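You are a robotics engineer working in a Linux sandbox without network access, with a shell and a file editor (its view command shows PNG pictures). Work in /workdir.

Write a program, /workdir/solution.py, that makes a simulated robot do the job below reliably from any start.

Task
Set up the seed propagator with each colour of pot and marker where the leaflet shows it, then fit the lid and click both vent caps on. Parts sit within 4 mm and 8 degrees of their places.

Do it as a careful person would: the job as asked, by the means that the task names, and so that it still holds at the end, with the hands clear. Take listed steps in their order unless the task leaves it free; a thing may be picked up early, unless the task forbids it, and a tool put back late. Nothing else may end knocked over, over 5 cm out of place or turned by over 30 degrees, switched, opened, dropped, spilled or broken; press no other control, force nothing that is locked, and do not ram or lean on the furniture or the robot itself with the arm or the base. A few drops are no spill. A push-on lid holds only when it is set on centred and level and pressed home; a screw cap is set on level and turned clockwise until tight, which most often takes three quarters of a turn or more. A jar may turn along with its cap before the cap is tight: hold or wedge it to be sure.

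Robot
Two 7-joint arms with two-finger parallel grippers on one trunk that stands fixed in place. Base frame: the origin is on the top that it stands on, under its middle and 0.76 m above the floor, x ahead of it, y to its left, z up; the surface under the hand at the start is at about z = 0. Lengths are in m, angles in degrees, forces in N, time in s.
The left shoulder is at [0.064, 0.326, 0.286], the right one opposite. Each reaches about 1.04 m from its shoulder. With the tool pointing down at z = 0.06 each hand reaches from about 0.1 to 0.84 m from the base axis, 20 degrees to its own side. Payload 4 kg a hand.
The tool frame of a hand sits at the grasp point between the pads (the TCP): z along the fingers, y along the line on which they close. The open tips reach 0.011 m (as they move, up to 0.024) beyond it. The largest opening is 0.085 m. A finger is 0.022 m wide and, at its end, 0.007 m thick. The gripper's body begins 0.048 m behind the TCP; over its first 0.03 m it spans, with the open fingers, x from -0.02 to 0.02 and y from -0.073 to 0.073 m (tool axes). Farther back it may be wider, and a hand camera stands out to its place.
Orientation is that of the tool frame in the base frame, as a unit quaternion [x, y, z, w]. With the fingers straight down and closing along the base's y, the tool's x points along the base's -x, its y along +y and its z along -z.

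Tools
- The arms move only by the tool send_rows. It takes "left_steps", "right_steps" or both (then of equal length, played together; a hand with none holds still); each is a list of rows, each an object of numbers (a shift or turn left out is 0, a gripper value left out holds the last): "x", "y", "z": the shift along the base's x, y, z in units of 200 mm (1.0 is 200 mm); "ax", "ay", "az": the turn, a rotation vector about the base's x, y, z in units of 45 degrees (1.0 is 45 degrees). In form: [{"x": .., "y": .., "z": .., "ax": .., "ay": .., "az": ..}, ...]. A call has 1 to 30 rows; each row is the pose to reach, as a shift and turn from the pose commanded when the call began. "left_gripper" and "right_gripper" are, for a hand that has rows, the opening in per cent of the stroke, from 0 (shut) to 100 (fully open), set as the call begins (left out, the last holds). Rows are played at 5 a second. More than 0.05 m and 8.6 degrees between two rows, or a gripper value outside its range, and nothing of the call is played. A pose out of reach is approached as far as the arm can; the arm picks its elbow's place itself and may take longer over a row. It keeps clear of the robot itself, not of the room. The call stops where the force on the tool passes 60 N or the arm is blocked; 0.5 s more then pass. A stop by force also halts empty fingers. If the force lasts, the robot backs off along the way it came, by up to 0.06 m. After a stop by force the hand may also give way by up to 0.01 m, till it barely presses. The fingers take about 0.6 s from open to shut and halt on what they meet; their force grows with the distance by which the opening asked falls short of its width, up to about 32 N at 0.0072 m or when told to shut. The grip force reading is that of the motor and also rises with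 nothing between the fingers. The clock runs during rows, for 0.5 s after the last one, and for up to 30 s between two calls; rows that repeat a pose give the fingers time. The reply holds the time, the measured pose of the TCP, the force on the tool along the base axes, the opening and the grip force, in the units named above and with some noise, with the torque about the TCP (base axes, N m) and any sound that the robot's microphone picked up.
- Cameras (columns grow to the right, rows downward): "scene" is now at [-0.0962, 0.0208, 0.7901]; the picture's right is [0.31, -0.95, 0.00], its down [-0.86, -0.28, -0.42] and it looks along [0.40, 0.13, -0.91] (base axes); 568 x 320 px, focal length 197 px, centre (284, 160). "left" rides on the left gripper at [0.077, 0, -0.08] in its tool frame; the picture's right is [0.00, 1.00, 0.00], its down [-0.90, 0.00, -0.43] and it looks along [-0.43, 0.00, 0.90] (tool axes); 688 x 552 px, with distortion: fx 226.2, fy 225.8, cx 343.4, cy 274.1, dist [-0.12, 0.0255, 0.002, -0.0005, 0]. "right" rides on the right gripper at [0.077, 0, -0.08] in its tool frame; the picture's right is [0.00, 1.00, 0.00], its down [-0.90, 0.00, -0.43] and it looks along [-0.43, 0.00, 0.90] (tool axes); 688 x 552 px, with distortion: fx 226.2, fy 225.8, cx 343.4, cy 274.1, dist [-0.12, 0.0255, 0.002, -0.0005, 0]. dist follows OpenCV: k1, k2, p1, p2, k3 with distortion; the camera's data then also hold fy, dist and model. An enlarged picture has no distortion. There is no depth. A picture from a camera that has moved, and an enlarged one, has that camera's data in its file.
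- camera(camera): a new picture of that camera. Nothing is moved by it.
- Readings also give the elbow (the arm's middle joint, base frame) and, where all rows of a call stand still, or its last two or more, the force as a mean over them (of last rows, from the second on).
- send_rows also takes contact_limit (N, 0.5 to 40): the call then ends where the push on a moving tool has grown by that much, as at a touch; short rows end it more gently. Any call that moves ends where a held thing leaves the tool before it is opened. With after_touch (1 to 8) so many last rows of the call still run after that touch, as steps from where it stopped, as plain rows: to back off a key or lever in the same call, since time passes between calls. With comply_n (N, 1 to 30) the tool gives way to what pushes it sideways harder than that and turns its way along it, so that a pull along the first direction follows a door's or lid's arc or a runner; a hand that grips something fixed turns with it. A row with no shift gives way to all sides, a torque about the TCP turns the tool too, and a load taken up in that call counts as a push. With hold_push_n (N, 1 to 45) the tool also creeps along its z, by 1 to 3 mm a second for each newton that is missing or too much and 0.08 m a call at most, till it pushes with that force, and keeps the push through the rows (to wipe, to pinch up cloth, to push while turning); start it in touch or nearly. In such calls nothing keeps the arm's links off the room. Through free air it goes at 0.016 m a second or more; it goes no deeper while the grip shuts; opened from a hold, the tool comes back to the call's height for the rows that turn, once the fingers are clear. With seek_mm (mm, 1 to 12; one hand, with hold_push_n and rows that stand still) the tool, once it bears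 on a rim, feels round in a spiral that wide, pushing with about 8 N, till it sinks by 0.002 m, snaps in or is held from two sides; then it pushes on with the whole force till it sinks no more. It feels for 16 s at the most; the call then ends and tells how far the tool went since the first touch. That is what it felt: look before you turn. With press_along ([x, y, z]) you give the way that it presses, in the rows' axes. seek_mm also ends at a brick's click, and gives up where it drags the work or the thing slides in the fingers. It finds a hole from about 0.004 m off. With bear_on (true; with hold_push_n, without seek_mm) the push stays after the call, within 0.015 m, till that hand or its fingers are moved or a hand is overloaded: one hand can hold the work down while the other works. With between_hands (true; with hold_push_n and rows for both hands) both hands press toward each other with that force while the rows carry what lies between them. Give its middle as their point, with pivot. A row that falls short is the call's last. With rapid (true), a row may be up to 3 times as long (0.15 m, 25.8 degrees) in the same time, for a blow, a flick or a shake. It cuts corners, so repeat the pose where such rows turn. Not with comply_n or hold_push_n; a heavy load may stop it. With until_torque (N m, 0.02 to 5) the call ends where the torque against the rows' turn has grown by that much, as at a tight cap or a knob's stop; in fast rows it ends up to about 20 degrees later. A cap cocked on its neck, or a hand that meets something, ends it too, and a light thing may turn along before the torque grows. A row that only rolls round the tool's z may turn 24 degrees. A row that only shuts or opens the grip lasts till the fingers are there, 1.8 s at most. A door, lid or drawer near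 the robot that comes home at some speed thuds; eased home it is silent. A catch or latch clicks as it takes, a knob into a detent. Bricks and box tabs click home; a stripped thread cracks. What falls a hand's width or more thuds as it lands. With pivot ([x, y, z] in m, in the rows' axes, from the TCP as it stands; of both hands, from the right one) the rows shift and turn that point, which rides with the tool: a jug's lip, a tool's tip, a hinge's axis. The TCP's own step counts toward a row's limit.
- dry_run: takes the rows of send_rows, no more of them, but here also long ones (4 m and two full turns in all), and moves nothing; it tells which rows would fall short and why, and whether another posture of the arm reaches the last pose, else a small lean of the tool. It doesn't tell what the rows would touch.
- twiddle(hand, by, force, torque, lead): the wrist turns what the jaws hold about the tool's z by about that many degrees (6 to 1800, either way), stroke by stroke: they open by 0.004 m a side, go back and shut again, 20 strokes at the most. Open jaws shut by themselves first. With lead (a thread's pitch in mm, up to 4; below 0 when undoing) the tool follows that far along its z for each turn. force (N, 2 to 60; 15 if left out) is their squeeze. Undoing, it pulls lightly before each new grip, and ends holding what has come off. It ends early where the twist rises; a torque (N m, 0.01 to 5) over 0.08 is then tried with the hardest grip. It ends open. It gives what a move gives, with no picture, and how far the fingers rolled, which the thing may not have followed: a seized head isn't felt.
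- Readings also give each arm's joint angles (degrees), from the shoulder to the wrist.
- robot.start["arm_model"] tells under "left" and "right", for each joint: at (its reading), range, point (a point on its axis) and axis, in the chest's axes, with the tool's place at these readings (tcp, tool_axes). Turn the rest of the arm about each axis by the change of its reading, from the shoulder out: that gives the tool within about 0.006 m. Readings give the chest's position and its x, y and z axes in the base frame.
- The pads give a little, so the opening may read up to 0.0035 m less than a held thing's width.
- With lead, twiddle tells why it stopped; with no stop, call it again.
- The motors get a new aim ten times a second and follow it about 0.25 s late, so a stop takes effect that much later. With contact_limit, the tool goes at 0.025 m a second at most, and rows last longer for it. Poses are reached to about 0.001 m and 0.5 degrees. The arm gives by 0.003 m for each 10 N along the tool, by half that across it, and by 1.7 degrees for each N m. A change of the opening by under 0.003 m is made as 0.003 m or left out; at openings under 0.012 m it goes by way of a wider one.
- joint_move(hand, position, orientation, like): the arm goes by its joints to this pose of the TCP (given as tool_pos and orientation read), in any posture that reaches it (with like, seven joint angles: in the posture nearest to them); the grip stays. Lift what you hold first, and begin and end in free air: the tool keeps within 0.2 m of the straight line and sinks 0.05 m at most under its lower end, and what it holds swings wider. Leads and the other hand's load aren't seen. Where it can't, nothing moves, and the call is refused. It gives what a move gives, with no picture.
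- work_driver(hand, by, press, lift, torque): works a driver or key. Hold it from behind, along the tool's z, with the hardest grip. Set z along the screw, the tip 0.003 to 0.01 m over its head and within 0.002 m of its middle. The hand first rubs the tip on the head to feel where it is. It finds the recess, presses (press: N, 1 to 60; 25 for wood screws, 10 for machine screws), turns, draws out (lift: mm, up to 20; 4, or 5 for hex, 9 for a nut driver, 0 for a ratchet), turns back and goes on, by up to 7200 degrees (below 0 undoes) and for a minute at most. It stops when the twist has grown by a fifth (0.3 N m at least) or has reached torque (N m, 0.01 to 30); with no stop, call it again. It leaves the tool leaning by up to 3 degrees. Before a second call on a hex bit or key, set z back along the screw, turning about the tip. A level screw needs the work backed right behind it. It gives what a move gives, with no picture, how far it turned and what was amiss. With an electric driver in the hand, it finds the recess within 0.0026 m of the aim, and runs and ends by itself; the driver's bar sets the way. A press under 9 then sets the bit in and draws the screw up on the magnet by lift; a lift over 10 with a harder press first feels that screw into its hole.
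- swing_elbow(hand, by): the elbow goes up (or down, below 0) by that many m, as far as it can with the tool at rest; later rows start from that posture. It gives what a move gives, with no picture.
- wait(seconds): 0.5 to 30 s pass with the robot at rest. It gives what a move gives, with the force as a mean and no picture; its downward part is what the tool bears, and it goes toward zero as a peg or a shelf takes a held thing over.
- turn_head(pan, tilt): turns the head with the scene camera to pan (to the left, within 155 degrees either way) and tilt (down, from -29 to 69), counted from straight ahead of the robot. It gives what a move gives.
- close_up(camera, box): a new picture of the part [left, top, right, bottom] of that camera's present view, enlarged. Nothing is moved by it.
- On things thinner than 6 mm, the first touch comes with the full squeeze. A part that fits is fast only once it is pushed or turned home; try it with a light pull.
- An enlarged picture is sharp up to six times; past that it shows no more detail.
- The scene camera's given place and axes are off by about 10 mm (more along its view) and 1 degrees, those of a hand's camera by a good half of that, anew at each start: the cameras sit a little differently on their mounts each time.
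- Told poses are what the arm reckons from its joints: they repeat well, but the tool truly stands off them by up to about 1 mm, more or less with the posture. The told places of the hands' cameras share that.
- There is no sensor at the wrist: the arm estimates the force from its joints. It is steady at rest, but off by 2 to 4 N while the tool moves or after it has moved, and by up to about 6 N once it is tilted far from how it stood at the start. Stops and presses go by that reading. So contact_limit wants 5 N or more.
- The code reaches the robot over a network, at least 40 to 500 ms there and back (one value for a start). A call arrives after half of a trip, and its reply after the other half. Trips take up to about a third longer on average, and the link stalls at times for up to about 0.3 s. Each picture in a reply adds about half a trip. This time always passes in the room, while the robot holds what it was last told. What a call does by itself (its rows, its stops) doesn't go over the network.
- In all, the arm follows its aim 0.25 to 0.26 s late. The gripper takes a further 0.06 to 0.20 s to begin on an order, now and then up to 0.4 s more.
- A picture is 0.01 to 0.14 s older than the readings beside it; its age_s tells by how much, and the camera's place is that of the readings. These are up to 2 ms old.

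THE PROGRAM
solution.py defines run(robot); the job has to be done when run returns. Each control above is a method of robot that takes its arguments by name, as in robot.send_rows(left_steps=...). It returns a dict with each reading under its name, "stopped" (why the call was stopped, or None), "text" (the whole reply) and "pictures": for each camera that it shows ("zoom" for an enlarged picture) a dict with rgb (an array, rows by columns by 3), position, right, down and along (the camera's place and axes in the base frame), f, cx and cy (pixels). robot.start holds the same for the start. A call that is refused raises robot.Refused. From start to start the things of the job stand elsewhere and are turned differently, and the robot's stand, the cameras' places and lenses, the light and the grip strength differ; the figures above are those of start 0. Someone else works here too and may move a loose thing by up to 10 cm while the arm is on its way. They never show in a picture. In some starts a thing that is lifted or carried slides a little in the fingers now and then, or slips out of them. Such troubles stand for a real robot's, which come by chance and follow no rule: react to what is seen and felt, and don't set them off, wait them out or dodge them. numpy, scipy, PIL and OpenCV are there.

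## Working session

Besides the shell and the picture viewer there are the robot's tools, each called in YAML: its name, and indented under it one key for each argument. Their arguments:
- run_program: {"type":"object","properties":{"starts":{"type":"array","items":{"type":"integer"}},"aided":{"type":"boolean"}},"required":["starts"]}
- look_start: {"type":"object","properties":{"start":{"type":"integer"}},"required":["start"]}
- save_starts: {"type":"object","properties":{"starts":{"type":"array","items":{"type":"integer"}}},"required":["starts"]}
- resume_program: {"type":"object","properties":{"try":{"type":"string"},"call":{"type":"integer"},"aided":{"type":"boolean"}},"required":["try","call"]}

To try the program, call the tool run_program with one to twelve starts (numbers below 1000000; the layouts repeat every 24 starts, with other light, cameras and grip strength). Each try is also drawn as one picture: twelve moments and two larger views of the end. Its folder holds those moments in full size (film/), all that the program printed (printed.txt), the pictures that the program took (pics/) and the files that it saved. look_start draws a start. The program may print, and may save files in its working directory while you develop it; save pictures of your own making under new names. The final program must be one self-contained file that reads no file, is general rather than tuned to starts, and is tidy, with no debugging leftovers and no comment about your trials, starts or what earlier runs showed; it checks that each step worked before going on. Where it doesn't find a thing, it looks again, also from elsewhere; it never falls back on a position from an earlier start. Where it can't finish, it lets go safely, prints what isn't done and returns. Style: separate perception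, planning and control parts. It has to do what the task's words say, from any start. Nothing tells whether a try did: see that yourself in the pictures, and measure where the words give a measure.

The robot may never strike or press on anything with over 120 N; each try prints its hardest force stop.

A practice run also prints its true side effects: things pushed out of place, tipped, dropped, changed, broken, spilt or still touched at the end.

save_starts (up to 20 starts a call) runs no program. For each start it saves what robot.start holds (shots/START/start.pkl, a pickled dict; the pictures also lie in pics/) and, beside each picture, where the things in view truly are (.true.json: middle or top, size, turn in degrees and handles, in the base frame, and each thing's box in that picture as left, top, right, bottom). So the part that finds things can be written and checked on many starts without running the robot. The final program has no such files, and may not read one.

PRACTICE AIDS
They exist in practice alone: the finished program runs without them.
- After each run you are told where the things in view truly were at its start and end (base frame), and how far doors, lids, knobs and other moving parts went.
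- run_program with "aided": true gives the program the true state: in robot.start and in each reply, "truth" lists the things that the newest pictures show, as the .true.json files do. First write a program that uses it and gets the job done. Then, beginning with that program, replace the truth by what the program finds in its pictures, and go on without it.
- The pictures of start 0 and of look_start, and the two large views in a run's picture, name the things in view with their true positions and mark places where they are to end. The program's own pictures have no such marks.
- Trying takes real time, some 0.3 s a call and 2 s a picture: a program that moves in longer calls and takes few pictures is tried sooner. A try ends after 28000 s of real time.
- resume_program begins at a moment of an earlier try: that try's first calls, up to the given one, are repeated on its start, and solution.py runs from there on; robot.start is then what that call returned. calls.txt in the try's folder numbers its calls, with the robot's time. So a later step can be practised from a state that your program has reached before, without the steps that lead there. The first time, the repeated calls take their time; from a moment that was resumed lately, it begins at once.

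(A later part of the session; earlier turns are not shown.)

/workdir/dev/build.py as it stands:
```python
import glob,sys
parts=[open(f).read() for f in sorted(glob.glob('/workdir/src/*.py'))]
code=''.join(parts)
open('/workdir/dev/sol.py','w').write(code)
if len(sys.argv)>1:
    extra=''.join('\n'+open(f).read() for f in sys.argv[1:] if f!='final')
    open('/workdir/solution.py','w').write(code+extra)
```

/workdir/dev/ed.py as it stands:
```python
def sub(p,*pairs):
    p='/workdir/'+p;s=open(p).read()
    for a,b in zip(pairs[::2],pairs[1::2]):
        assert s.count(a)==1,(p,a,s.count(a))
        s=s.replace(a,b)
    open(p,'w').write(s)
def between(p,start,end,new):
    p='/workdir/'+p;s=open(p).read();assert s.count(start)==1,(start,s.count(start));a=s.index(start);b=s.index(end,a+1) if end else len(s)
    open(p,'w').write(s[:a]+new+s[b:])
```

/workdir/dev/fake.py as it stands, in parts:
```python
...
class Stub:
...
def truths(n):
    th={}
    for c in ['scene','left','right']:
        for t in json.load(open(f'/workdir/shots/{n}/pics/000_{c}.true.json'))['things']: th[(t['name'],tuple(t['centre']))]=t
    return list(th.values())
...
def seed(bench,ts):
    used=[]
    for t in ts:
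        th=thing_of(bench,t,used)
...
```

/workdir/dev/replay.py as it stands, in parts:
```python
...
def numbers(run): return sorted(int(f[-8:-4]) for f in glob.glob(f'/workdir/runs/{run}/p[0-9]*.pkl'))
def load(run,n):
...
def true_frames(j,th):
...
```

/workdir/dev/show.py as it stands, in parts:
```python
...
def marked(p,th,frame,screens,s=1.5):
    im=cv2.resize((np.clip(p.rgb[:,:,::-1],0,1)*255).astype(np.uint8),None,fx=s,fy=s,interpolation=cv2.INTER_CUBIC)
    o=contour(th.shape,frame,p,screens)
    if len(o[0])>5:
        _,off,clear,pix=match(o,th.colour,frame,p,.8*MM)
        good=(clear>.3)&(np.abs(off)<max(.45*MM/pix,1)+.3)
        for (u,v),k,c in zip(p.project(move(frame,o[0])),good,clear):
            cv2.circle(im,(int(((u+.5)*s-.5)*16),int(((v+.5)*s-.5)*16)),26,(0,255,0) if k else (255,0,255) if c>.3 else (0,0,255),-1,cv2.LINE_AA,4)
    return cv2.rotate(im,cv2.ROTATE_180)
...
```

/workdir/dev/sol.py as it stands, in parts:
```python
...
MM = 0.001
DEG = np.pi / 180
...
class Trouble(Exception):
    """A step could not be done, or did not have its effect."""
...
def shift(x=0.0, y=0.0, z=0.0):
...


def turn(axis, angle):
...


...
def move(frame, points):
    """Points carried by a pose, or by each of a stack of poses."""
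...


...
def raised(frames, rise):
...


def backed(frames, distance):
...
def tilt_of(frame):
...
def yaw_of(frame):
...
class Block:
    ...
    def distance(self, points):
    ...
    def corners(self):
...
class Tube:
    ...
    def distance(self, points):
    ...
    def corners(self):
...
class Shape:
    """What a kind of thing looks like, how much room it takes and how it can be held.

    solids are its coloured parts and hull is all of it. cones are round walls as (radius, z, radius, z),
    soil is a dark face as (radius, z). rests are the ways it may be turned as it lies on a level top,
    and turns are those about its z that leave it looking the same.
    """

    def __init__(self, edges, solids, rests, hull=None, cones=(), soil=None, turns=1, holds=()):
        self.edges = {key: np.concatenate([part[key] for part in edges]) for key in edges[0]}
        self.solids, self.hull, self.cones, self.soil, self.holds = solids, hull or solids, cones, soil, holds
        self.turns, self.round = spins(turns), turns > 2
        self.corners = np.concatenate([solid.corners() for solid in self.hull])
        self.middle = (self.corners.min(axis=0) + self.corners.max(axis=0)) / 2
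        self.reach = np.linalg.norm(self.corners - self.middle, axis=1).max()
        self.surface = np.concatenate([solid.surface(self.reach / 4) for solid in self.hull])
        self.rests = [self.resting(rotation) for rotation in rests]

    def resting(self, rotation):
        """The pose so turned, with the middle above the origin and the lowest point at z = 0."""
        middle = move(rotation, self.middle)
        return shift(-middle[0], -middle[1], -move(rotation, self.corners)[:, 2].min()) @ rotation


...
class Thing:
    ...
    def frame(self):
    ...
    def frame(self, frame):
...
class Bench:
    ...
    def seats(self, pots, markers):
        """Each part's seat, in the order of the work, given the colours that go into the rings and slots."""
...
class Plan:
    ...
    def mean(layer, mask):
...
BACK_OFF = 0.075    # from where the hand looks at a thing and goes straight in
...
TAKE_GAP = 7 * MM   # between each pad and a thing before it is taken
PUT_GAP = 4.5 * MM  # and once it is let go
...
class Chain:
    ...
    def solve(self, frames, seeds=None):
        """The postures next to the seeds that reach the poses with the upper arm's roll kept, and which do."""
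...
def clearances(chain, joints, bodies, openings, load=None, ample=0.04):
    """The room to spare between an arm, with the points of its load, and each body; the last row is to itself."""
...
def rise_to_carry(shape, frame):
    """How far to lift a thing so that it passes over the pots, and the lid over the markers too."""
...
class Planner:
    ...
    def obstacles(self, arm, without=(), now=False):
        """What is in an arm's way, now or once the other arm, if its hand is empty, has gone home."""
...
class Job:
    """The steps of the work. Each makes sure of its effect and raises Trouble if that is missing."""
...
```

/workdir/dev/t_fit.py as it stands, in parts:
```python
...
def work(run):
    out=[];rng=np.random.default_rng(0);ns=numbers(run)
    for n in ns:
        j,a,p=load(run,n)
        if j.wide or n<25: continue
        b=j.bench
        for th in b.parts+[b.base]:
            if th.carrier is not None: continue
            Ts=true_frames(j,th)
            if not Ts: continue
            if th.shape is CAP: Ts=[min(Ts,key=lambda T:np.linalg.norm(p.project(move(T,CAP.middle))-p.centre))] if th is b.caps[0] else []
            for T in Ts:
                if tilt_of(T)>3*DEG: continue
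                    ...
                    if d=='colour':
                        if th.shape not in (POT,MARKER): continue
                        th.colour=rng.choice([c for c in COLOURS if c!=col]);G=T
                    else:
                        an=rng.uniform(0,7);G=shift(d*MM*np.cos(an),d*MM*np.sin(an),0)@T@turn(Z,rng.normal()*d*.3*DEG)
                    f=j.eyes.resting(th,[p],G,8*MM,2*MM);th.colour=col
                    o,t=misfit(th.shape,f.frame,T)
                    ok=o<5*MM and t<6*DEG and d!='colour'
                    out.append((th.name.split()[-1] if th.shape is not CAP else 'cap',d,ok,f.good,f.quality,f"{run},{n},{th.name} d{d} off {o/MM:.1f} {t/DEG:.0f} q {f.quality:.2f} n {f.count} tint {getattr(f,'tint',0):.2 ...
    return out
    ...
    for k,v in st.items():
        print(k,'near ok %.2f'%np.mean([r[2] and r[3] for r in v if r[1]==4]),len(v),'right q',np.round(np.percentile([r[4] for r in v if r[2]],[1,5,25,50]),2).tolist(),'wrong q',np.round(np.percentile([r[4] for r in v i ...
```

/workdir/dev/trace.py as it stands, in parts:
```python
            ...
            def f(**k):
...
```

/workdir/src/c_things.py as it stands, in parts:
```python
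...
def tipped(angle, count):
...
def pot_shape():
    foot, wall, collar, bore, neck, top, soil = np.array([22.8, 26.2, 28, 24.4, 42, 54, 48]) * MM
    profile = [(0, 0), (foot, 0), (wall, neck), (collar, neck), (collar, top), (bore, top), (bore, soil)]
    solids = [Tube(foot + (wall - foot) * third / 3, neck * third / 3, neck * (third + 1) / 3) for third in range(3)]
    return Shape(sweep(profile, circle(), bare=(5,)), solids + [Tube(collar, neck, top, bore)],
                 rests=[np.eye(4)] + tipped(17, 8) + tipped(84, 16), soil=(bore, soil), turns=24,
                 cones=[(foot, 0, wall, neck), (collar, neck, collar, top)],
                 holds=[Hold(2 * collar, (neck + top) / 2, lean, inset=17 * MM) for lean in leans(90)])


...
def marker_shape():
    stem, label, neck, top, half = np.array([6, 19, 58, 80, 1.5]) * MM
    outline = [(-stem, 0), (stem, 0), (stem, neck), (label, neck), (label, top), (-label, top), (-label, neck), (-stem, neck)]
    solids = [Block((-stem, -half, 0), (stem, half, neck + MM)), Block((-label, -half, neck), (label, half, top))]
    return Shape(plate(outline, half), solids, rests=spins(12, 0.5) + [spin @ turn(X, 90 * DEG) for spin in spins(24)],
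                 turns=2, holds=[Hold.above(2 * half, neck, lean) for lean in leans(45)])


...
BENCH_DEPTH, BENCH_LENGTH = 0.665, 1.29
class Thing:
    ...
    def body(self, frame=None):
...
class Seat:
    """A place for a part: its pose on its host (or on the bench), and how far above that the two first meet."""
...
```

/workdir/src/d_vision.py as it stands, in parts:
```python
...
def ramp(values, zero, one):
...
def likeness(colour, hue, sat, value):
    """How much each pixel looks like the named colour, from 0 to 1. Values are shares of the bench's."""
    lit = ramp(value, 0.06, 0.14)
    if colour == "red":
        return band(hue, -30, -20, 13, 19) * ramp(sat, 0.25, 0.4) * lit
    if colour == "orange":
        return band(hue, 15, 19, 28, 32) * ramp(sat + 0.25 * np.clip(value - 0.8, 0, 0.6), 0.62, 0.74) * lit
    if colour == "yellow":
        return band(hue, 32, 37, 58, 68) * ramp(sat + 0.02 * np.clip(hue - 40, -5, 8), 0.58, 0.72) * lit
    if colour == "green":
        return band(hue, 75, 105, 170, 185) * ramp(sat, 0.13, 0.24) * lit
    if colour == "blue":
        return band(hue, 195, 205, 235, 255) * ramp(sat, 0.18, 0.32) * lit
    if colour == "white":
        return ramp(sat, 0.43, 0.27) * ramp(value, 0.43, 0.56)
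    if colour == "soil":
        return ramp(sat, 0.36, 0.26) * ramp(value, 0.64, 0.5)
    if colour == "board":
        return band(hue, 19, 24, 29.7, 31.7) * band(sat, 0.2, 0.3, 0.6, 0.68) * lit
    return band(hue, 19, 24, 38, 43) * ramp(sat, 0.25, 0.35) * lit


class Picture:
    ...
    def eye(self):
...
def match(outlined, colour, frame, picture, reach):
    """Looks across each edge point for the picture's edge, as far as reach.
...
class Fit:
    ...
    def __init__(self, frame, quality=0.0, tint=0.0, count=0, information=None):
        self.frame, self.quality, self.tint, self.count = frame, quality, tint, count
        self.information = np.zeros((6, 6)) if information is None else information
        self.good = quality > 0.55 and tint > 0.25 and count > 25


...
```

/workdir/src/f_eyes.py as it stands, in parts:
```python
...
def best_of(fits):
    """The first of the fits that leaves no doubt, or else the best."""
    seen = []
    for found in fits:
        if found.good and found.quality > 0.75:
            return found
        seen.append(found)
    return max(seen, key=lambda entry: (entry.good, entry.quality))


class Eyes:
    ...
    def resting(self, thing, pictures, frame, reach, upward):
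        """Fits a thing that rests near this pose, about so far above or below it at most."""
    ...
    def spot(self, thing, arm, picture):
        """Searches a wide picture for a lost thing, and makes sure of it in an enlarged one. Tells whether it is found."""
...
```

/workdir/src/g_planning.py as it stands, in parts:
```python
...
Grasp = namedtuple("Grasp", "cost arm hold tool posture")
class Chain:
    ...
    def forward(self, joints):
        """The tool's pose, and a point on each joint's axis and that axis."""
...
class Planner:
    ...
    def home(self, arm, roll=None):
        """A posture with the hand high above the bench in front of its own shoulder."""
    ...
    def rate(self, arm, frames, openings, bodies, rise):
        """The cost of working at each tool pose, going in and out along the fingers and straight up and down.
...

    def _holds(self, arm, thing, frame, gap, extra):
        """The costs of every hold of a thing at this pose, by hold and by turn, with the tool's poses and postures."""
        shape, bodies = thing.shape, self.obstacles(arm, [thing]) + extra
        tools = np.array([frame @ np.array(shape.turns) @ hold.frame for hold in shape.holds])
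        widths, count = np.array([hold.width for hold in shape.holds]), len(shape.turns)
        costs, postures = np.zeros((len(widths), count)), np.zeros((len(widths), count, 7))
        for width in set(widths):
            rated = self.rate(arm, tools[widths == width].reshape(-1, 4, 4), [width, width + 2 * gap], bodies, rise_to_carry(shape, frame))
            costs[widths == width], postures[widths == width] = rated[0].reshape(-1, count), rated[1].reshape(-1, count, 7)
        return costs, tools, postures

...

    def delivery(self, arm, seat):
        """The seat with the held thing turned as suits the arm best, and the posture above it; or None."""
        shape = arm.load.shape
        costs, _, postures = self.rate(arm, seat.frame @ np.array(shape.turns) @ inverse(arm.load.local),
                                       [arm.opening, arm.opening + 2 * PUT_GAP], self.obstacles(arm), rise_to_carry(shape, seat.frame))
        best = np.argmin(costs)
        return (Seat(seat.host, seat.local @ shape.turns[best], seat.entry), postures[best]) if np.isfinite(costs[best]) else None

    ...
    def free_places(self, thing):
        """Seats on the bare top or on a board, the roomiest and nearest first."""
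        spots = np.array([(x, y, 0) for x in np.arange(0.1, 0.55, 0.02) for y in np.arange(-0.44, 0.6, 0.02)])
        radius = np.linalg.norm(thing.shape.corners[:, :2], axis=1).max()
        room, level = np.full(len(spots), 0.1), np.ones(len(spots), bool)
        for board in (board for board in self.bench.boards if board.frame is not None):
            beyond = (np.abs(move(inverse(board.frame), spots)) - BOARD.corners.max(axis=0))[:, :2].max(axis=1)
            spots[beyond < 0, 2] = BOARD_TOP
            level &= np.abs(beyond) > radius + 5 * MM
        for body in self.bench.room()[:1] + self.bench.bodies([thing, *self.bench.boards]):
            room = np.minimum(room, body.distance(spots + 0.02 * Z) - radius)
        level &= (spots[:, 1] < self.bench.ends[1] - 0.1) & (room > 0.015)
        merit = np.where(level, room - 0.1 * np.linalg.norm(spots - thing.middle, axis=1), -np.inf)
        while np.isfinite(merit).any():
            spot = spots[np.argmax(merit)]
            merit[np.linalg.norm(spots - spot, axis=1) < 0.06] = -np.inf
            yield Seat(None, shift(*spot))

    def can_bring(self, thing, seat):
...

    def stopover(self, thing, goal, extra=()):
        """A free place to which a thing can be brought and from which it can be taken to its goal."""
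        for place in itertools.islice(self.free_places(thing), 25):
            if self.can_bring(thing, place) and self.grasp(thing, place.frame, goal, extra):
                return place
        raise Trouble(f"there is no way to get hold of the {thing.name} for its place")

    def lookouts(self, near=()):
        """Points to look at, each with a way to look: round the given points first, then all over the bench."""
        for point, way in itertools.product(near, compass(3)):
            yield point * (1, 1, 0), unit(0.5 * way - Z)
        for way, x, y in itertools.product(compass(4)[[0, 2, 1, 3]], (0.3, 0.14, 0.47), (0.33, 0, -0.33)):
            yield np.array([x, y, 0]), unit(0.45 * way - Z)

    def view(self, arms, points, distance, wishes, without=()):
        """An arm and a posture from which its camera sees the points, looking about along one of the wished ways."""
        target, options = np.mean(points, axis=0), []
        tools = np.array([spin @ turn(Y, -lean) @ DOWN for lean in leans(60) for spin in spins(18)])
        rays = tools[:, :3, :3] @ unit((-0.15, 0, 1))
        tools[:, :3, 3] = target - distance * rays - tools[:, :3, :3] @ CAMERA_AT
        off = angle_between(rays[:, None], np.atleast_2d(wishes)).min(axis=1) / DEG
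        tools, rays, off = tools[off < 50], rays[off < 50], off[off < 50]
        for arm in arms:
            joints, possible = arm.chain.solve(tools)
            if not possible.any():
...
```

```bash
cd /workdir; python3 - <<'E'
import sys;sys.path.insert(0,'dev')
from ed import *
sub('src/c_things.py','[6, 19, 58, 80, 1.5]','[6, 19, float(__import__("os").environ.get("NECK",56)), 80, 1.5]')
sub('dev/show.py','_,off,clear,pix=match(o,th.colour,frame,p,.8*MM)','_,off,sharp,tint,pix=match(o,th.colour,frame,p,.8*MM);clear=sharp*(.6+.4*tint);pix=pix[0]')
sub('dev/t_fit.py','if j.wide or n<25: continue','if j.wide or np.allclose(j.eyes.mounts[a],np.eye(4)): continue')
E
python3 dev/build.py; for k in 55.5 56 56.5 57; do echo $k; NECK=$k python3 dev/t_fit.py 011 | grep "^marker"; done;  python3 dev/t_fit.py 011 | tail -32
```

```text
55.5
marker near ok 0.88 420 right q [0.62, 0.63, 0.82, 0.89] wrong q [0.28, 0.53, 0.97, 1.0] accepted wrong 16
56
marker near ok 0.95 420 right q [0.88, 0.9, 0.94, 0.97] wrong q [0.29, 0.48, 0.62, 1.0] accepted wrong 10
56.5
marker near ok 0.99 420 right q [0.9, 0.91, 0.94, 0.97] wrong q [0.29, 0.46, 0.55, 0.67] accepted wrong 5
57
marker near ok 0.99 420 right q [0.86, 0.89, 0.94, 0.96] wrong q [0.29, 0.48, 0.54, 0.67] accepted wrong 3
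WRONG 011_start24,41,blue pot dcolour off 2.9 0 q 0.91 n 248 tint 0.26
miss  011_start24,57,white marker d4 off 7.9 20 q 0.32 n 125 tint 0.27
WRONG 011_start24,61,blue marker dcolour off 1.3 6 q 0.77 n 125 tint 0.46
WRONG 011_start25,49,blue marker d4 off 5.2 0 q 1.00 n 108 tint 0.86
WRONG 011_start25,50,blue marker d4 off 5.0 0 q 1.00 n 108 tint 0.85
WRONG 011_start25,50,blue marker dcolour off 2.1 6 q 0.72 n 106 tint 0.46
WRONG 011_start25,61,blue marker d4 off 5.1 0 q 1.00 n 108 tint 0.86
WRONG 011_start25,61,blue marker d15 off 5.1 0 q 1.00 n 108 tint 0.86
WRONG 011_start25,61,blue marker dcolour off 1.5 6 q 0.68 n 106 tint 0.33
WRONG 011_start25,73,blue marker d4 off 5.4 0 q 1.00 n 123 tint 0.98
WRONG 011_start29,55,yellow marker d15 off 4.6 7 q 0.57 n 124 tint 0.46
WRONG 011_start36,56,blue marker dcolour off 2.7 6 q 0.72 n 126 tint 0.37
pot near ok 1.00 264 right q [0.21, 0.39, 0.91, 0.93] wrong q [0.12, 0.24, 0.37, 0.42] accepted wrong 1
marker near ok 0.95 420 right q [0.88, 0.9, 0.94, 0.97] wrong q [0.29, 0.48, 0.62, 1.0] accepted wrong 10
cap near ok 1.00 15 right q [0.95, 0.96, 0.99, 0.99] wrong q [0.13, 0.18, 0.2, 0.2] accepted wrong 0
base near ok 1.00 24 right q [0.88, 0.89, 0.9, 0.91] wrong q [0.14, 0.4, 0.52, 0.55] accepted wrong 0
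lid near ok 1.00 6 right q [0.86, 0.86, 0.87, 0.87] wrong q [0.1, 0.3, 0.34, 0.35] accepted wrong 0
```

```bash
cd /workdir; python3 - <<'E'
import sys;sys.path.insert(0,'dev')
from ed import *
sub('src/c_things.py','float(__import__("os").environ.get("NECK",56))','56.7')
sub('src/d_vision.py','return ramp(sat, 0.43, 0.27) * ramp(value','return ramp(sat * np.where((hue > 15) & (hue < 70), 1, 1.8), 0.43, 0.27) * ramp(value',
 'quality > 0.55 and tint > 0.25','quality > 0.62 and tint > 0.27')
sub('dev/t_fit.py',"getattr(f,'tint',0):.2f}\"))","f.tint:.2f}\",f.tint))","'accepted wrong'","'tint right',np.round(np.percentile([r[6] for r in v if r[2] and r[1]==4],[0,2,10,50]),2).tolist(),'other colour',round(max([r[6] for r in v if r[1]=='colour']+[0]),2),'accepted wrong'")
E
python3 dev/build.py;  python3 dev/t_fit.py 011 010| tail -32
```

```text
miss  011_start24,57,white marker d4 off 4.9 19 q 0.43 n 123 tint 0.26
WRONG 011_start24,61,blue marker dcolour off 3.2 0 q 0.66 n 125 tint 0.28
WRONG 011_start36,67,yellow marker d15 off 11.8 3 q 0.63 n 68 tint 0.56
miss  010_start25,53,white marker d4 off 9.1 0 q 0.60 n 122 tint 0.39
miss  010_start25,54,white marker d4 off 2.5 7 q 0.41 n 122 tint 0.27
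miss  010_start25,75,white marker d4 off 9.9 0 q 0.59 n 120 tint 0.38
WRONG 010_start25,92,white marker d4 off 2.5 7 q 0.76 n 59 tint 0.51
WRONG 010_start25,92,white marker d15 off 14.8 13 q 0.74 n 47 tint 0.47
miss  010_start37,57,white marker d4 off 7.7 2 q 0.55 n 121 tint 0.47
pot near ok 1.00 304 right q [0.21, 0.59, 0.91, 0.93] wrong q [0.12, 0.23, 0.37, 0.42] tint right [0.48, 0.49, 0.54, 0.85] other colour 0.19 accepted wrong 0
marker near ok 0.97 692 right q [0.87, 0.91, 0.95, 0.99] wrong q [0.28, 0.48, 0.57, 0.81] tint right [0.5, 0.51, 0.54, 0.95] other colour 0.32 accepted wrong 4
cap near ok 1.00 21 right q [0.95, 0.96, 0.99, 0.99] wrong q [0.12, 0.17, 0.19, 0.2] tint right [0.94, 0.95, 0.95, 0.99] other colour 0 accepted wrong 0
base near ok 1.00 30 right q [0.88, 0.89, 0.9, 0.91] wrong q [0.14, 0.45, 0.52, 0.55] tint right [0.82, 0.83, 0.85, 0.91] other colour 0 accepted wrong 0
lid near ok 1.00 12 right q [0.86, 0.86, 0.87, 0.87] wrong q [0.1, 0.36, 0.36, 0.36] tint right [0.82, 0.82, 0.82, 0.83] other colour 0 accepted wrong 0
```

```bash
cd /workdir; cat > /tmp/p1.py <<'E'
import sys;sys.path.insert(0,'/workdir/dev')
from replay import *
run,name=sys.argv[1:3]
j,a,p=load(run,numbers(run)[-1]);b=j.bench;b.unsafe_below=.075
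C=['yellow','blue','white','red'];seats=b.seats(C,C);th=j.by[name];pl=j.planner
for t in b.things: print(t.name,t.lost,None if t.frame is None else (t.middle/MM,round(tilt_of(t.frame)/DEG),round(yaw_of(t.frame)/DEG),round(t.corners[:,2].min()/MM,1)))
def why(arm,frame,gap):
    sh=th.shape;bodies=pl.obstacles(arm,[th])
    for h in sh.holds:
        row=[]
        for t in sh.turns[::max(len(sh.turns)//12,1)]:
            T=(frame@t@h.frame)[None];q,ok=arm.chain.solve(T)
            if not ok[0]: row.append('ik');continue
            r='OK'
            for k,S in enumerate((T,backed(T,BACK_OFF),raised(T,rise_to_carry(sh,frame)))):
                q2,ok=arm.chain.solve(S,q)
                room=clearances(arm.chain,q2,bodies,[h.width,h.width+2*gap])[:,0]
                if not ok[0]: r=f'ik{k}';break
                if room.min()<0: r=f"{k}:{([x.name for x in bodies]+['self'])[room.argmin()]}{room.min()/MM:.0f}";break
            row.append(r)
        print(arm.side,round(h.lean/DEG),row)
print('take')
for arm in j.arms: why(arm,th.frame,TAKE_GAP)
print('put')
for arm in j.arms: why(arm,seats[th].frame,PUT_GAP)
E
python3 /tmp/p1.py 011_start36 "yellow marker"
```

```text
base False (array([253.5, -95.2,  17. ]), 0, -89, np.float64(-0.0))
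lid False (array([ 257.2, -409.3,   73.1]), 0, 94, np.float64(10.1))
leaflet False (array([ 535. , -109.3,  136.2]), 27, -90, np.float64(3.4))
red pot False (array([ 220.5, -139.9,   43.4]), 0, -29, np.float64(16.4))
white pot False (array([219. , -51.9,  43.1]), 0, 147, np.float64(16.1))
blue pot False (array([ 327.9, -138.5,   42.7]), 0, -164, np.float64(15.7))
yellow pot False (array([326.7, -49.4,  43.4]), 0, -34, np.float64(16.4))
red marker False (array([413.4, 186.9,  45.2]), 0, 89, np.float64(5.2))
white marker False (array([444.5,  19.7,   1.9]), 91, -142, np.float64(-0.4))
blue marker False (array([415.3, 249.4,  44.9]), 0, 89, np.float64(4.9))
yellow marker False (array([448. ,  88.3,   5.2]), 91, -135, np.float64(3.1))
vent cap 1 False (array([278.2,  72.2,  18.2]), 0, 111, np.float64(10.1))
vent cap 2 False (array([ 228.7, -248.7,   15.3]), 24, 93, np.float64(0.2))
board 1 False (array([295.2, 159.3,   2.4]), 0, 89, np.float64(-2.6))
board 2 True None
take
left -45 ['0:top-64', '0:top-64']
left -30 ['ik', '0:top-64']
left -15 ['ik', '0:top-64']
left 0 ['ik', 'ik']
left 15 ['0:top-64', 'ik']
left 30 ['0:top-64', 'ik']
left 45 ['0:top-64', '0:top-64']
right -45 ['0:top-64', 'ik']
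right -30 ['0:top-64', 'ik']
right -15 ['0:top-64', 'ik']
right 0 ['ik', 'ik']
right 15 ['ik', '0:top-64']
right 30 ['ik', '0:top-64']
right 45 ['ik', '0:top-64']
put
left -45 ['0:right hand-8', 'ik1']
left -30 ['1:right hand-23', 'OK']
left -15 ['OK', 'OK']
left 0 ['OK', 'OK']
left 15 ['OK', 'OK']
left 30 ['OK', '1:right hand-23']
left 45 ['ik', '0:right hand-8']
right -45 ['ik', '1:left hand-12']
right -30 ['OK', 'OK']
right -15 ['OK', 'OK']
right 0 ['OK', 'OK']
right 15 ['OK', 'OK']
right 30 ['OK', 'OK']
right 45 ['1:left hand-12', 'ik']
```

```bash
cd /workdir; python3 /tmp/p1.py 011_start29 "yellow pot" | sed -n '1,/^put/p' | cut -c1-220; grep -n "yellow pot" runs/011_start29/printed.txt | head; python3 - <<'E'
import sys;sys.path.insert(0,'dev')
import fake
print([t for t in fake.truths(5) if 'yellow' in t['name']])
E
```

```text
base False (array([269.4, 107.6,  17.1]), 0, -88, np.float64(0.1))
lid False (array([ 267.7, -169.1,   73.2]), 0, 92, np.float64(10.2))
leaflet False (array([528. ,  60.4, 134.7]), 27, -89, np.float64(1.6))
red pot False (array([334.4, 365.6,  35.9]), 0, 0, np.float64(8.9))
white pot False (array([164.4, 487.2,  36. ]), 0, 0, np.float64(9.0))
blue pot False (array([456.2, 365.8,  30.2]), 16, 0, np.float64(-2.2))
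yellow pot False (array([295.9, 550.8,  25.8]), 83, 101, np.float64(-0.4))
red marker False (array([401.7, 400.1,  47.4]), 0, 90, np.float64(7.4))
white marker False (array([400.2, 272.7,  49.4]), 0, 90, np.float64(9.4))
blue marker False (array([402.8, 465.6,  46. ]), 0, 90, np.float64(6.0))
yellow marker False (array([402. , 337.6,  47.4]), 0, 90, np.float64(7.4))
vent cap 1 False (array([336.7, 285.7,  18.2]), 0, 0, np.float64(10.1))
vent cap 2 False (array([185.8, 281. ,  17.8]), 0, 0, np.float64(9.7))
board 1 False (array([284.9, 363.6,   2.6]), 0, 90, np.float64(-2.4))
board 2 True None
take
left -90 ['ik', 'ik', '0:top-187', '0:left wall-84', 'ik', 'ik', 'OK', '0:top-7', '0:drawers-20', 'ik', 'ik', 'ik']
left -75 ['ik', 'ik', '0:top-173', '0:left wall-99', '0:blackboard-104', '0:top-7', '0:left wall-9', '0:left wall-28', '0:left wall-50', 'ik', 'ik', 'ik']
left -60 ['ik', 'ik', '0:top-149', '0:left wall-107', '0:blackboard-99', '0:blackboard-44', '0:left wall-58', '0:left wall-89', '0:left wall-120', 'ik', 'ik', 'ik']
left -45 ['ik', 'ik', '0:left wall-121', '0:left wall-111', '0:blackboard-110', '0:left wall-108', '0:left wall-127', '0:left wall-152', '0:left wall-177', 'ik', 'ik', 'ik']
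left -30 ['ik', 'ik', '0:left wall-148', '0:left wall-159', '0:left wall-165', '0:left wall-170', '0:left wall-183', '0:left wall-200', '0:left wall-197', 'ik', 'ik', 'ik']
left -15 ['ik', 'ik', '0:left wall-180', '0:left wall-178', '0:left wall-193', '0:left wall-193', '0:left wall-203', '0:left wall-205', '0:left wall-206', 'ik', 'ik', 'ik']
left 0 ['0:left wall-192', '0:left wall-192', '0:left wall-192', '0:left wall-192', '0:left wall-192', '0:left wall-192', '0:left wall-192', '0:left wall-192', '0:left wall-192', '0:left wall-192', '0:left wall-192', '0:
left 15 ['0:left wall-203', '0:left wall-205', '0:left wall-206', 'ik', 'ik', 'ik', 'ik', 'ik', '0:left wall-180', '0:left wall-178', '0:left wall-193', '0:left wall-193']
left 30 ['0:left wall-183', '0:left wall-200', '0:left wall-197', 'ik', 'ik', 'ik', 'ik', 'ik', '0:left wall-148', '0:left wall-159', '0:left wall-165', '0:left wall-170']
left 45 ['0:left wall-127', '0:left wall-152', '0:left wall-177', 'ik', 'ik', 'ik', 'ik', 'ik', '0:left wall-121', '0:left wall-111', '0:blackboard-110', '0:left wall-108']
left 60 ['0:left wall-58', '0:left wall-89', '0:left wall-120', 'ik', 'ik', 'ik', 'ik', 'ik', '0:top-149', '0:left wall-107', '0:blackboard-99', '0:blackboard-44']
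left 75 ['1:blackboard-26', '0:left wall-16', '0:left wall-50', 'ik', 'ik', 'ik', 'ik', 'ik', '0:top-173', '0:left wall-99', '0:blackboard-104', '0:top-7']
left 90 ['OK', '0:top-7', '0:drawers-20', 'ik', 'ik', 'ik', 'ik', 'ik', '0:top-187', '0:left wall-84', 'ik', 'ik']
right -90 ['ik', 'ik', 'ik', 'ik', 'ik', 'ik', 'ik', 'ik', 'ik', 'ik', 'ik', 'ik']
right -75 ['ik', 'ik', 'ik', 'ik', 'ik', 'ik', 'ik', 'ik', 'ik', 'ik', 'ik', 'ik']
right -60 ['ik', 'ik', 'ik', 'ik', 'ik', 'ik', 'ik', 'ik', 'ik', 'ik', 'ik', 'ik']
right -45 ['ik', 'ik', 'ik', 'ik', 'ik', 'ik', 'ik', 'ik', 'ik', 'ik', 'ik', 'ik']
right -30 ['ik', 'ik', 'ik', 'ik', 'ik', 'ik', 'ik', 'ik', 'ik', 'ik', 'ik', 'ik']
right -15 ['ik', 'ik', 'ik', 'ik', 'ik', 'ik', 'ik', 'ik', 'ik', 'ik', 'ik', 'ik']
right 0 ['ik', 'ik', 'ik', 'ik', 'ik', 'ik', 'ik', 'ik', 'ik', 'ik', 'ik', 'ik']
right 15 ['ik', 'ik', 'ik', 'ik', 'ik', 'ik', 'ik', 'ik', 'ik', 'ik', 'ik', 'ik']
right 30 ['ik', 'ik', 'ik', 'ik', 'ik', 'ik', 'ik', 'ik', 'ik', 'ik', 'ik', 'ik']
right 45 ['ik', 'ik', 'ik', 'ik', 'ik', 'ik', 'ik', 'ik', 'ik', 'ik', 'ik', 'ik']
right 60 ['ik', 'ik', 'ik', 'ik', 'ik', 'ik', 'ik', 'ik', 'ik', 'ik', 'ik', 'ik']
right 75 ['ik', 'ik', 'ik', 'ik', 'ik', 'ik', 'ik', 'ik', 'ik', 'ik', 'ik', 'ik']
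right 90 ['ik', 'ik', 'ik', 'ik', 'ik', 'ik', 'ik', 'ik', 'ik', 'ik', 'ik', 'ik']
put
10:[41 80s 85r]   spot yellow pot err [-0.1 -1.2  0.8] tilt 83.4/84 zooms 1
37:Trying again: there is no way to get hold of the yellow pot for its place.
38:Trying again: there is no way to get hold of the yellow pot for its place.
39:Trying again: there is no way to get hold of the yellow pot for its place.
40:Trying again: there is no way to get hold of the yellow pot for its place.
41:Trying again: there is no way to get hold of the yellow pot for its place.
42:Trying again: there is no way to get hold of the yellow pot for its place.
43:Trying again: there is no way to get hold of the yellow pot for its place.
44:Trying again: there is no way to get hold of the yellow pot for its place.
46:Not done: red pot, white pot, blue pot, yellow pot, red marker, white marker, blue marker, yellow marker, lid, vent cap 1, vent cap 2.
[{'name': 'yellow seed pot', 'centre': [0.296, 0.552, 0.025], 'size': [0.056, 0.056, 0.054], 'yaw': 17.0, 'tilt': 84, 'foot_top_z': [-0.017, 0.068], 'box': [668, 142, 790, 201]}]
```

```bash
cd /workdir; sed -n 124,133p runs/011_start25/calls.txt | cut -c1-330; ls runs/011_start25/film; python3 /tmp/p1.py 011_start25 "blue pot" | sed -n '1,/^right/p' | cut -c1-200 | grep -v marker
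```

```text
124 218.2 s send_rows
125 218.3 s close_up
126 219.9 s send_rows
127 221.5 s send_rows
128 222.4 s joint_move
129 223.6 s joint_move
130 225.3 s joint_move
131 226.3 s joint_move
132 230.9 s joint_move
133 235.6 s joint_move
00_0s.png
01_18s.png
02_35s.png
03_50s.png
04_70s.png
05_94s.png
06_113s.png
07_136s.png
08_167s.png
09_189s.png
10_224s.png
11_277s.png
base False (array([ 238. , -109.1,   17.5]), 0, 84, np.float64(0.5))
lid False (array([ 262.1, -351.7,   71.4]), 0, 88, np.float64(8.4))
leaflet False (array([ 534. , -149.7,  134.4]), 27, -89, np.float64(1.5))
red pot False (array([319.2, 171.4,  35.7]), 0, 0, np.float64(8.7))
white pot False (array([141.4, 142.4,  36.2]), 0, 0, np.float64(9.2))
blue pot True (array([220. , 267.6, 136.9]), 0, 4, np.float64(109.8))
yellow pot False (array([ 160.1, -145.8,   43.2]), 0, -145, np.float64(16.2))
vent cap 1 False (array([340.7,  51.4,  18. ]), 0, 111, np.float64(9.9))
vent cap 2 False (array([119.6,  60.3,  16.3]), 27, 180, np.float64(0.4))
board 1 False (array([275.4, 171.1,   2.6]), 0, 90, np.float64(-2.4))
board 2 True None
take
left -90 ['ik', 'ik', 'ik', '0:left wall-235', 'ik', 'ik', 'ik', '0:mast-81', 'ik', 'ik', 'ik', 'ik']
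left -75 ['ik', 'ik', 'ik', 'ik', 'ik', 'ik', 'ik', 'ik', 'ik', 'ik', 'ik', 'ik']
left -60 ['ik', '0:blackboard-6', '0:blackboard-88', 'ik', 'ik', 'ik', 'ik', 'ik', 'ik', 'OK', 'ik', 'ik']
left -45 ['ik', '1:blackboard-16', '0:blackboard-53', 'ik', 'ik', 'ik', 'ik', 'ik', 'OK', 'OK', 'OK', 'ik']
left -30 ['OK', 'OK', '0:blackboard-3', 'ik', 'ik', 'ik', 'ik', 'ik', 'OK', 'OK', 'OK', 'ik']
left -15 ['OK', 'OK', 'OK', 'ik', 'ik', 'ik', 'ik', 'ik', 'OK', 'OK', 'OK', 'ik']
left 0 ['ik', 'ik', 'ik', 'ik', 'ik', 'ik', 'ik', 'ik', 'ik', 'ik', 'ik', 'ik']
left 15 ['ik', 'ik', 'ik', 'OK', 'OK', 'OK', 'OK', 'OK', 'OK', 'ik', 'ik', 'ik']
left 30 ['ik', 'ik', 'OK', 'OK', 'OK', 'OK', 'OK', 'OK', '0:blackboard-3', 'ik', 'ik', 'ik']
left 45 ['ik', 'ik', 'OK', 'OK', 'OK', '1:drawers-8', '1:drawers-34', '1:blackboard-16', '0:blackboard-53', 'ik', 'ik', 'ik']
left 60 ['ik', 'ik', '1:mast-11', 'OK', 'OK', '0:drawers-4', '0:drawers-31', '0:blackboard-6', '0:blackboard-88', 'ik', 'ik', 'ik']
left 75 ['ik', 'ik', '1:mast-26', 'OK', 'OK', '0:drawers-7', '0:drawers-30', '0:blackboard-21', '0:blackboard-125', '0:blackboard-195', 'ik', 'ik']
left 90 ['ik', '0:mast-81', '0:white pot-11', 'OK', '0:red pot-15', '0:red pot-15', '0:drawers-28', '0:blackboard-35', '0:left wall-124', '0:left wall-235', 'ik', 'ik']
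right -90 ['ik', 'ik', 'ik', 'ik', 'ik', 'ik', '0:mast-91', '0:mast-74', '0:mast-2', 'OK', 'OK', '1:leaflet-41']
```

View /workdir/runs/011_start25/film.png

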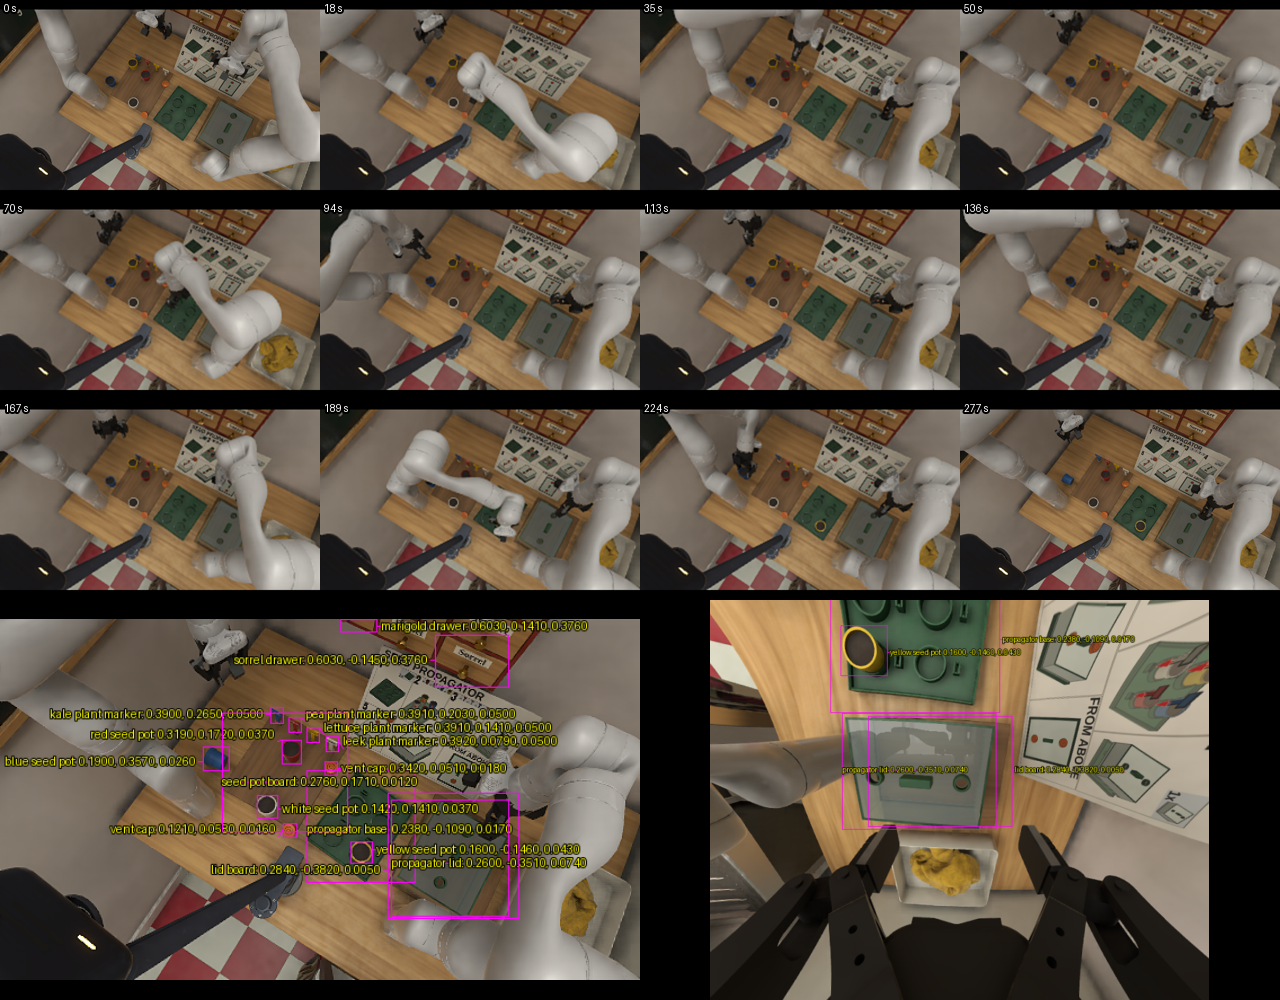

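```bash
cd /workdir; python3 - <<'E'
import sys;sys.path.insert(0,'dev')
from ed import *
between('src/g_planning.py','    def _holds(','    def delivery','''    def _holds(self, arm, thing, frame, gap, extra=()):
        """The costs of every hold of a thing at this pose, by hold and by turn, with the tool's poses and postures."""
        shape, bodies = thing.shape, self.obstacles(arm, [thing]) + list(extra)
        tools = np.array([frame @ np.array(shape.turns) @ hold.frame for hold in shape.holds])
        widths, count = np.array([hold.width for hold in shape.holds]), len(shape.turns)
        costs, postures = np.zeros((len(widths), count)), np.zeros((len(widths), count, 7))
        for width in set(widths):
            rated = self.rate(arm, tools[widths == width].reshape(-1, 4, 4), [width, width + 2 * gap], bodies, rise_to_carry(shape, frame))
            costs[widths == width], postures[widths == width] = rated[0].reshape(-1, count), rated[1].reshape(-1, count, 7)
        return costs, tools, postures

    def grasp(self, thing, start, goal, extra=()):
        """The best way, if any, to take a thing at one pose such that the same hand can put it at another."""
        options = []
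        for arm in self.arms:
            taking, tools, postures = self._holds(arm, thing, start, TAKE_GAP, extra)
            if np.isfinite(taking).any():
                putting = self._holds(arm, thing, goal, PUT_GAP, extra)[0].min(axis=1)
                costs = taking + (putting + [0.5 * abs(hold.lean) / DEG for hold in thing.shape.holds])[:, None]
                best = np.unravel_index(np.argmin(costs), costs.shape)
                options.append(Grasp(costs[best], arm, thing.shape.holds[best[0]], tools[best], postures[best]))
        return min((option for option in options if np.isfinite(option.cost)), key=lambda option: option.cost, default=None)

''')
between('src/g_planning.py','    def stopover(','    def lookouts','''    def stopover(self, thing, goal, extra=()):
        """A free place, with a way to lie there, from which a thing gets to its goal in one or two more moves."""
        def holds(frame, gap=TAKE_GAP, bodies=extra):
            return np.array([self._holds(arm, thing, frame, gap, bodies)[0].min(axis=1) for arm in self.arms])

        held, last = thing.carrier in self.arms, holds(goal, PUT_GAP)
        first = None if held else holds(thing.frame, bodies=())
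        spots, stops = list(itertools.islice(self.free_places(thing), 18)), []
        rounds = [[Seat(None, spot.frame @ thing.shape.stands[0]) for spot in spots[start:start + 6]] for start in (0, 6, 12)]
        rounds += [[Seat(None, spot.frame @ stand) for stand in thing.shape.stands[1:]] for spot in spots[:9]]
        for places in rounds if held or np.isfinite(first).any() else ():
            for place in places if thing.shape.stands[0] is not None else ():
                there = holds(place.frame)
                reached = (0 if self.delivery(thing.carrier, place) else np.inf) if held else np.min(first + there)
                stops.append((place, there, reached, np.min(there + last)))
            ways = [(reached + onward, place) for place, _, reached, onward in stops]
            ways += [(reached + np.min(there + later) + onward + 100, place)
                     for place, there, reached, _ in stops for _, later, _, onward in stops]
            cost, place = min(ways, key=lambda way: way[0], default=(np.inf, None))
            if np.isfinite(cost):
                return place
        raise Trouble(f"there is no way to get hold of the {thing.name} for its place")

'''.replace(" if thing.shape.stands[0] is not None else ()",""))
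sub('src/g_planning.py',"radius = np.linalg.norm(thing.shape.corners[:, :2], axis=1).max()","radius = max(np.linalg.norm(move(stand, thing.shape.corners)[:, :2], axis=1).max() for stand in thing.shape.stands)")
sub('src/c_things.py','soil=None, turns=1, holds=()):','soil=None, turns=1, holds=(), stands=(np.eye(4),)):',
 '        self.rests = [self.resting(rotation) for rotation in rests]\n','        self.rests, self.stands = ([self.resting(rotation) for rotation in rotations] for rotations in (rests, stands))\n',
 '''rests are the ways it may be turned as it lies on a level top,
    and turns are those about its z that leave it looking the same.''','''rests are the ways it may be turned when it is found, stands those in which
    it can be set down on a level top, and turns those about its z that leave it looking the same.''',
 'tipped(84, 16), soil','tipped(83, 16), stands=[np.eye(4)] + tipped(83, 8), soil')
sub('src/d_vision.py','quality > 0.62 and tint > 0.27','quality > 0.68 and tint > 0.3')
sub('src/f_eyes.py','found.good and found.quality > 0.75','found.good and found.quality > 0.84')
E
python3 dev/build.py
cat > dev/t_drop.py <<'E'
"""random lying poses: can the planner bring the thing home?"""
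import sys;sys.path.insert(0,'/workdir/dev')
from replay import *
import time
from multiprocessing import Pool
C=['yellow','blue','white','red']
def setup(k):
    j=Job(fake.Stub(k));b=j.bench;ts=fake.truths(k);fake.seed(b,ts);b.unsafe_below=.075
    for t in b.things: t.lost=t.frame is None
    if b.leaflet.frame is not None:
        t=[t for t in ts if t['name']=='leaflet'][0];j.truth={'leaflet':t};b.leaflet.frame=true_frames(j,b.leaflet)[0]
    dr={'fennel':0,'marigold':.143,'cosmos':.286,'sorrel':-.143}
    y0=[t['centre'][1]-dr[t['name'].split()[0]]-.098 for t in ts if 'drawer' in t['name']]
    left=.595+(y0[0] if y0 else 0);b.ends=(left-BENCH_LENGTH,left)
    for a in j.arms: a.joints=j.planner.home(a,0);a.frame=a.chain.forward(a.joints[None])[0][0]
    return j,b,b.seats(C,C)
def work(i):
    rng=np.random.default_rng(i);j,b,seats=setup(i%24);kind=sys.argv[1];pl=j.planner
    if any(t.frame is None for t in b.parts+[b.base]): return None
    order=list(seats);idx=dict(pot=rng.integers(4),marker=4+rng.integers(4),cap=9+rng.integers(2))[kind];th=order[idx]
    for t in order[:idx]: t.frame=seats[t].frame
    a,g=th.middle,seats[th].frame[:3,3]
    for _ in range(300):
        p=a+(g-a)*rng.uniform(0,1)+rng.normal(size=3)*.04
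        R=turn(Z,rng.uniform(0,7))@dict(pot=turn(Y,83*DEG),marker=turn(X,90*DEG),cap=turn(X,np.pi))[kind]
        on=any(bd.frame is not None and bd.body().distance(np.array([[p[0],p[1],.005]]))[0]<0 for bd in b.boards)
        T=shift(p[0],p[1],.01*on)@th.shape.resting(R);S=move(T,th.shape.surface)
        if min(o.distance(S).min() for o in b.bodies([th]+b.boards)+b.room()[:1]+[x.bodies()[0] for x in j.arms])>.002: break
    else: return None
    th.frame=T;t0=time.time();path=[]
    try:
        for _ in range(4):
            if pl.can_bring(th,seats[th]): break
            s=pl.stopover(th,seats[th].frame);th.frame=s.frame;path.append(round(tilt_of(s.frame)/DEG))
        else: path.append('LOOP')
    except Trouble: path.append('FAIL' if any(np.isfinite(pl._holds(x,th,th.frame,TAKE_GAP)[0]).any() for x in j.arms) else 'NOHOLD')
    return i,th.name,(move(T,th.shape.middle)/MM).round(),path,round(time.time()-t0,1)
if __name__=='__main__':
    res=[r for r in Pool(2).map(work,range(int(sys.argv[2])),1) if r]
    import collections
    for r in res:
        if any(isinstance(x,str) for x in r[3]): print(r)
    print(collections.Counter(str(r[3]) for r in res),'time',np.mean([r[4] for r in res]),max(r[4] for r in res))
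E
time python3 dev/t_drop.py pot 72
```

```text
Traceback (most recent call last):
  File "<stdin>", line 52, in <module>
  File "/workdir/dev/ed.py", line 4, in sub
    assert s.count(a)==1,(p,a,s.count(a))
           ^^^^^^^^^^^^^
AssertionError: ('/workdir/src/c_things.py', 'soil=None, turns=1, holds=()):', 0)
multiprocessing.pool.RemoteTraceback: 
"""
Traceback (most recent call last):
  File "/workdir/dev/t_drop.py", line 34, in work
    s=pl.stopover(th,seats[th].frame);th.frame=s.frame;path.append(round(tilt_of(s.frame)/DEG))
  File "/workdir/dev/sol.py", line 1369, in stopover
    spots, stops = list(itertools.islice(self.free_places(thing), 18)), []
                   ~~~~^^^^^^^^^^^^^^^^^^^^^^^^^^^^^^^^^^^^^^^^^^^^^^^
  File "/workdir/dev/sol.py", line 1342, in free_places
    radius = max(np.linalg.norm(move(stand, thing.shape.corners)[:, :2], axis=1).max() for stand in thing.shape.stands)
                                                                                                    ^^^^^^^^^^^^^^^^^^
AttributeError: 'Shape' object has no attribute 'stands'
"""

The above exception was the direct cause of the following exception:

Traceback (most recent call last):
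  File "/workdir/dev/t_drop.py", line 39, in <module>
    res=[r for r in Pool(2).map(work,range(int(sys.argv[2])),1) if r]
                    ~~~~~~~~~~~^^^^^^^^^^^^^^^^^^^^^^^^^^^^^^^^
AttributeError: 'Shape' object has no attribute 'stands'

real	0m46.161s
user	1m27.814s
sys	0m2.183s
```

```bash
cd /workdir; cat > dev/ed.py <<'E'
"""sub(a,b,a,b...) / between(start,end,new): edit whichever src file holds the text; a first argument ending in .py names the file"""
import glob
def _find(args):
    if args[0].endswith('.py'): return ['/workdir/'+args[0]],args[1:]
    return sorted(glob.glob('/workdir/src/*.py')),args
def _one(files,a):
    hits=[(p,open(p).read()) for p in files if a in open(p).read()]
    assert len(hits)==1 and hits[0][1].count(a)==1,(a,[(p,s.count(a)) for p,s in hits])
    return hits[0]
def sub(*args):
    files,pairs=_find(args)
    for a,b in zip(pairs[::2],pairs[1::2]):
        p,s=_one(files,a);open(p,'w').write(s.replace(a,b))
def between(*args):
    files,(start,end,new)=_find(args)
    p,s=_one(files,start);a=s.index(start);b=s.index(end,a+1) if end else len(s)
    open(p,'w').write(s[:a]+new+s[b:])
E
python3 - <<'E'
import sys;sys.path.insert(0,'dev')
from ed import *
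sub('soil=None, turns=1, holds=()):','soil=None, turns=1, holds=(), stands=(np.eye(4),)):',
 '        self.rests = [self.resting(rotation) for rotation in rests]\n','        self.rests, self.stands = ([self.resting(rotation) for rotation in rotations] for rotations in (rests, stands))\n',
 '''rests are the ways it may be turned as it lies on a level top,
    and turns are those about its z that leave it looking the same.''','''rests are the ways it may be turned when it is found, stands those in which
    it can be set down on a level top, and turns those about its z that leave it looking the same.''',
 'tipped(84, 16), soil','tipped(83, 16), stands=[np.eye(4)] + tipped(83, 8), soil')
sub('quality > 0.62 and tint > 0.27','quality > 0.68 and tint > 0.3')
sub('found.good and found.quality > 0.75','found.good and found.quality > 0.84')
E
python3 dev/build.py; time python3 dev/t_drop.py pot 72
```

```text
(4, 'white pot', array([203., 127.,  26.]), ['NOHOLD'], 1.2)
(5, 'white pot', array([216., 359.,  26.]), ['FAIL'], 15.3)
(9, 'blue pot', array([447.,  37.,  26.]), ['NOHOLD'], 0.9)
(11, 'yellow pot', array([352., 369.,  36.]), ['NOHOLD'], 1.2)
(21, 'blue pot', array([462., 115.,  26.]), ['NOHOLD'], 1.4)
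(24, 'blue pot', array([429., 331.,  26.]), ['NOHOLD'], 1.0)
(25, 'white pot', array([176.,  45.,  26.]), ['NOHOLD'], 1.2)
(26, 'red pot', array([353., 432.,  26.]), ['NOHOLD'], 1.2)
(28, 'white pot', array([175., 299.,  26.]), ['NOHOLD'], 1.0)
(29, 'red pot', array([357., 342.,  26.]), ['NOHOLD'], 1.3)
(31, 'white pot', array([177., 129.,  26.]), ['NOHOLD'], 1.2)
(36, 'blue pot', array([219.,  56.,  26.]), ['NOHOLD'], 0.9)
(37, 'yellow pot', array([365., 405.,  26.]), ['NOHOLD'], 0.7)
(40, 'white pot', array([124., 407.,  26.]), ['NOHOLD'], 1.0)
(41, 'white pot', array([211., 169.,  26.]), ['NOHOLD'], 1.0)
(43, 'white pot', array([101.,  58.,  26.]), ['NOHOLD'], 1.1)
(46, 'white pot', array([174., 406.,  26.]), ['NOHOLD'], 0.8)
(47, 'yellow pot', array([360., 194.,  36.]), ['NOHOLD'], 0.8)
(48, 'yellow pot', array([321., 240.,  26.]), ['NOHOLD'], 1.0)
(52, 'red pot', array([303., 133.,  26.]), ['NOHOLD'], 1.0)
(58, 'white pot', array([439., 211.,  26.]), ['NOHOLD'], 0.9)
(63, 'blue pot', array([453., 407.,  26.]), ['NOHOLD'], 0.9)
(65, 'yellow pot', array([447., 340.,  26.]), ['NOHOLD'], 0.9)
(69, 'yellow pot', array([426., 191.,  26.]), ['NOHOLD'], 1.3)
(70, 'white pot', array([209., 349.,  26.]), ['FAIL'], 14.3)
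Counter({'[0]': 25, "['NOHOLD']": 23, '[83]': 13, '[]': 6, "['FAIL']": 2, '[83, 83]': 2, '[83, 0]': 1}) time 4.236111111111111 19.8
real	2m42.826s
user	5m11.008s
sys	0m2.276s
```

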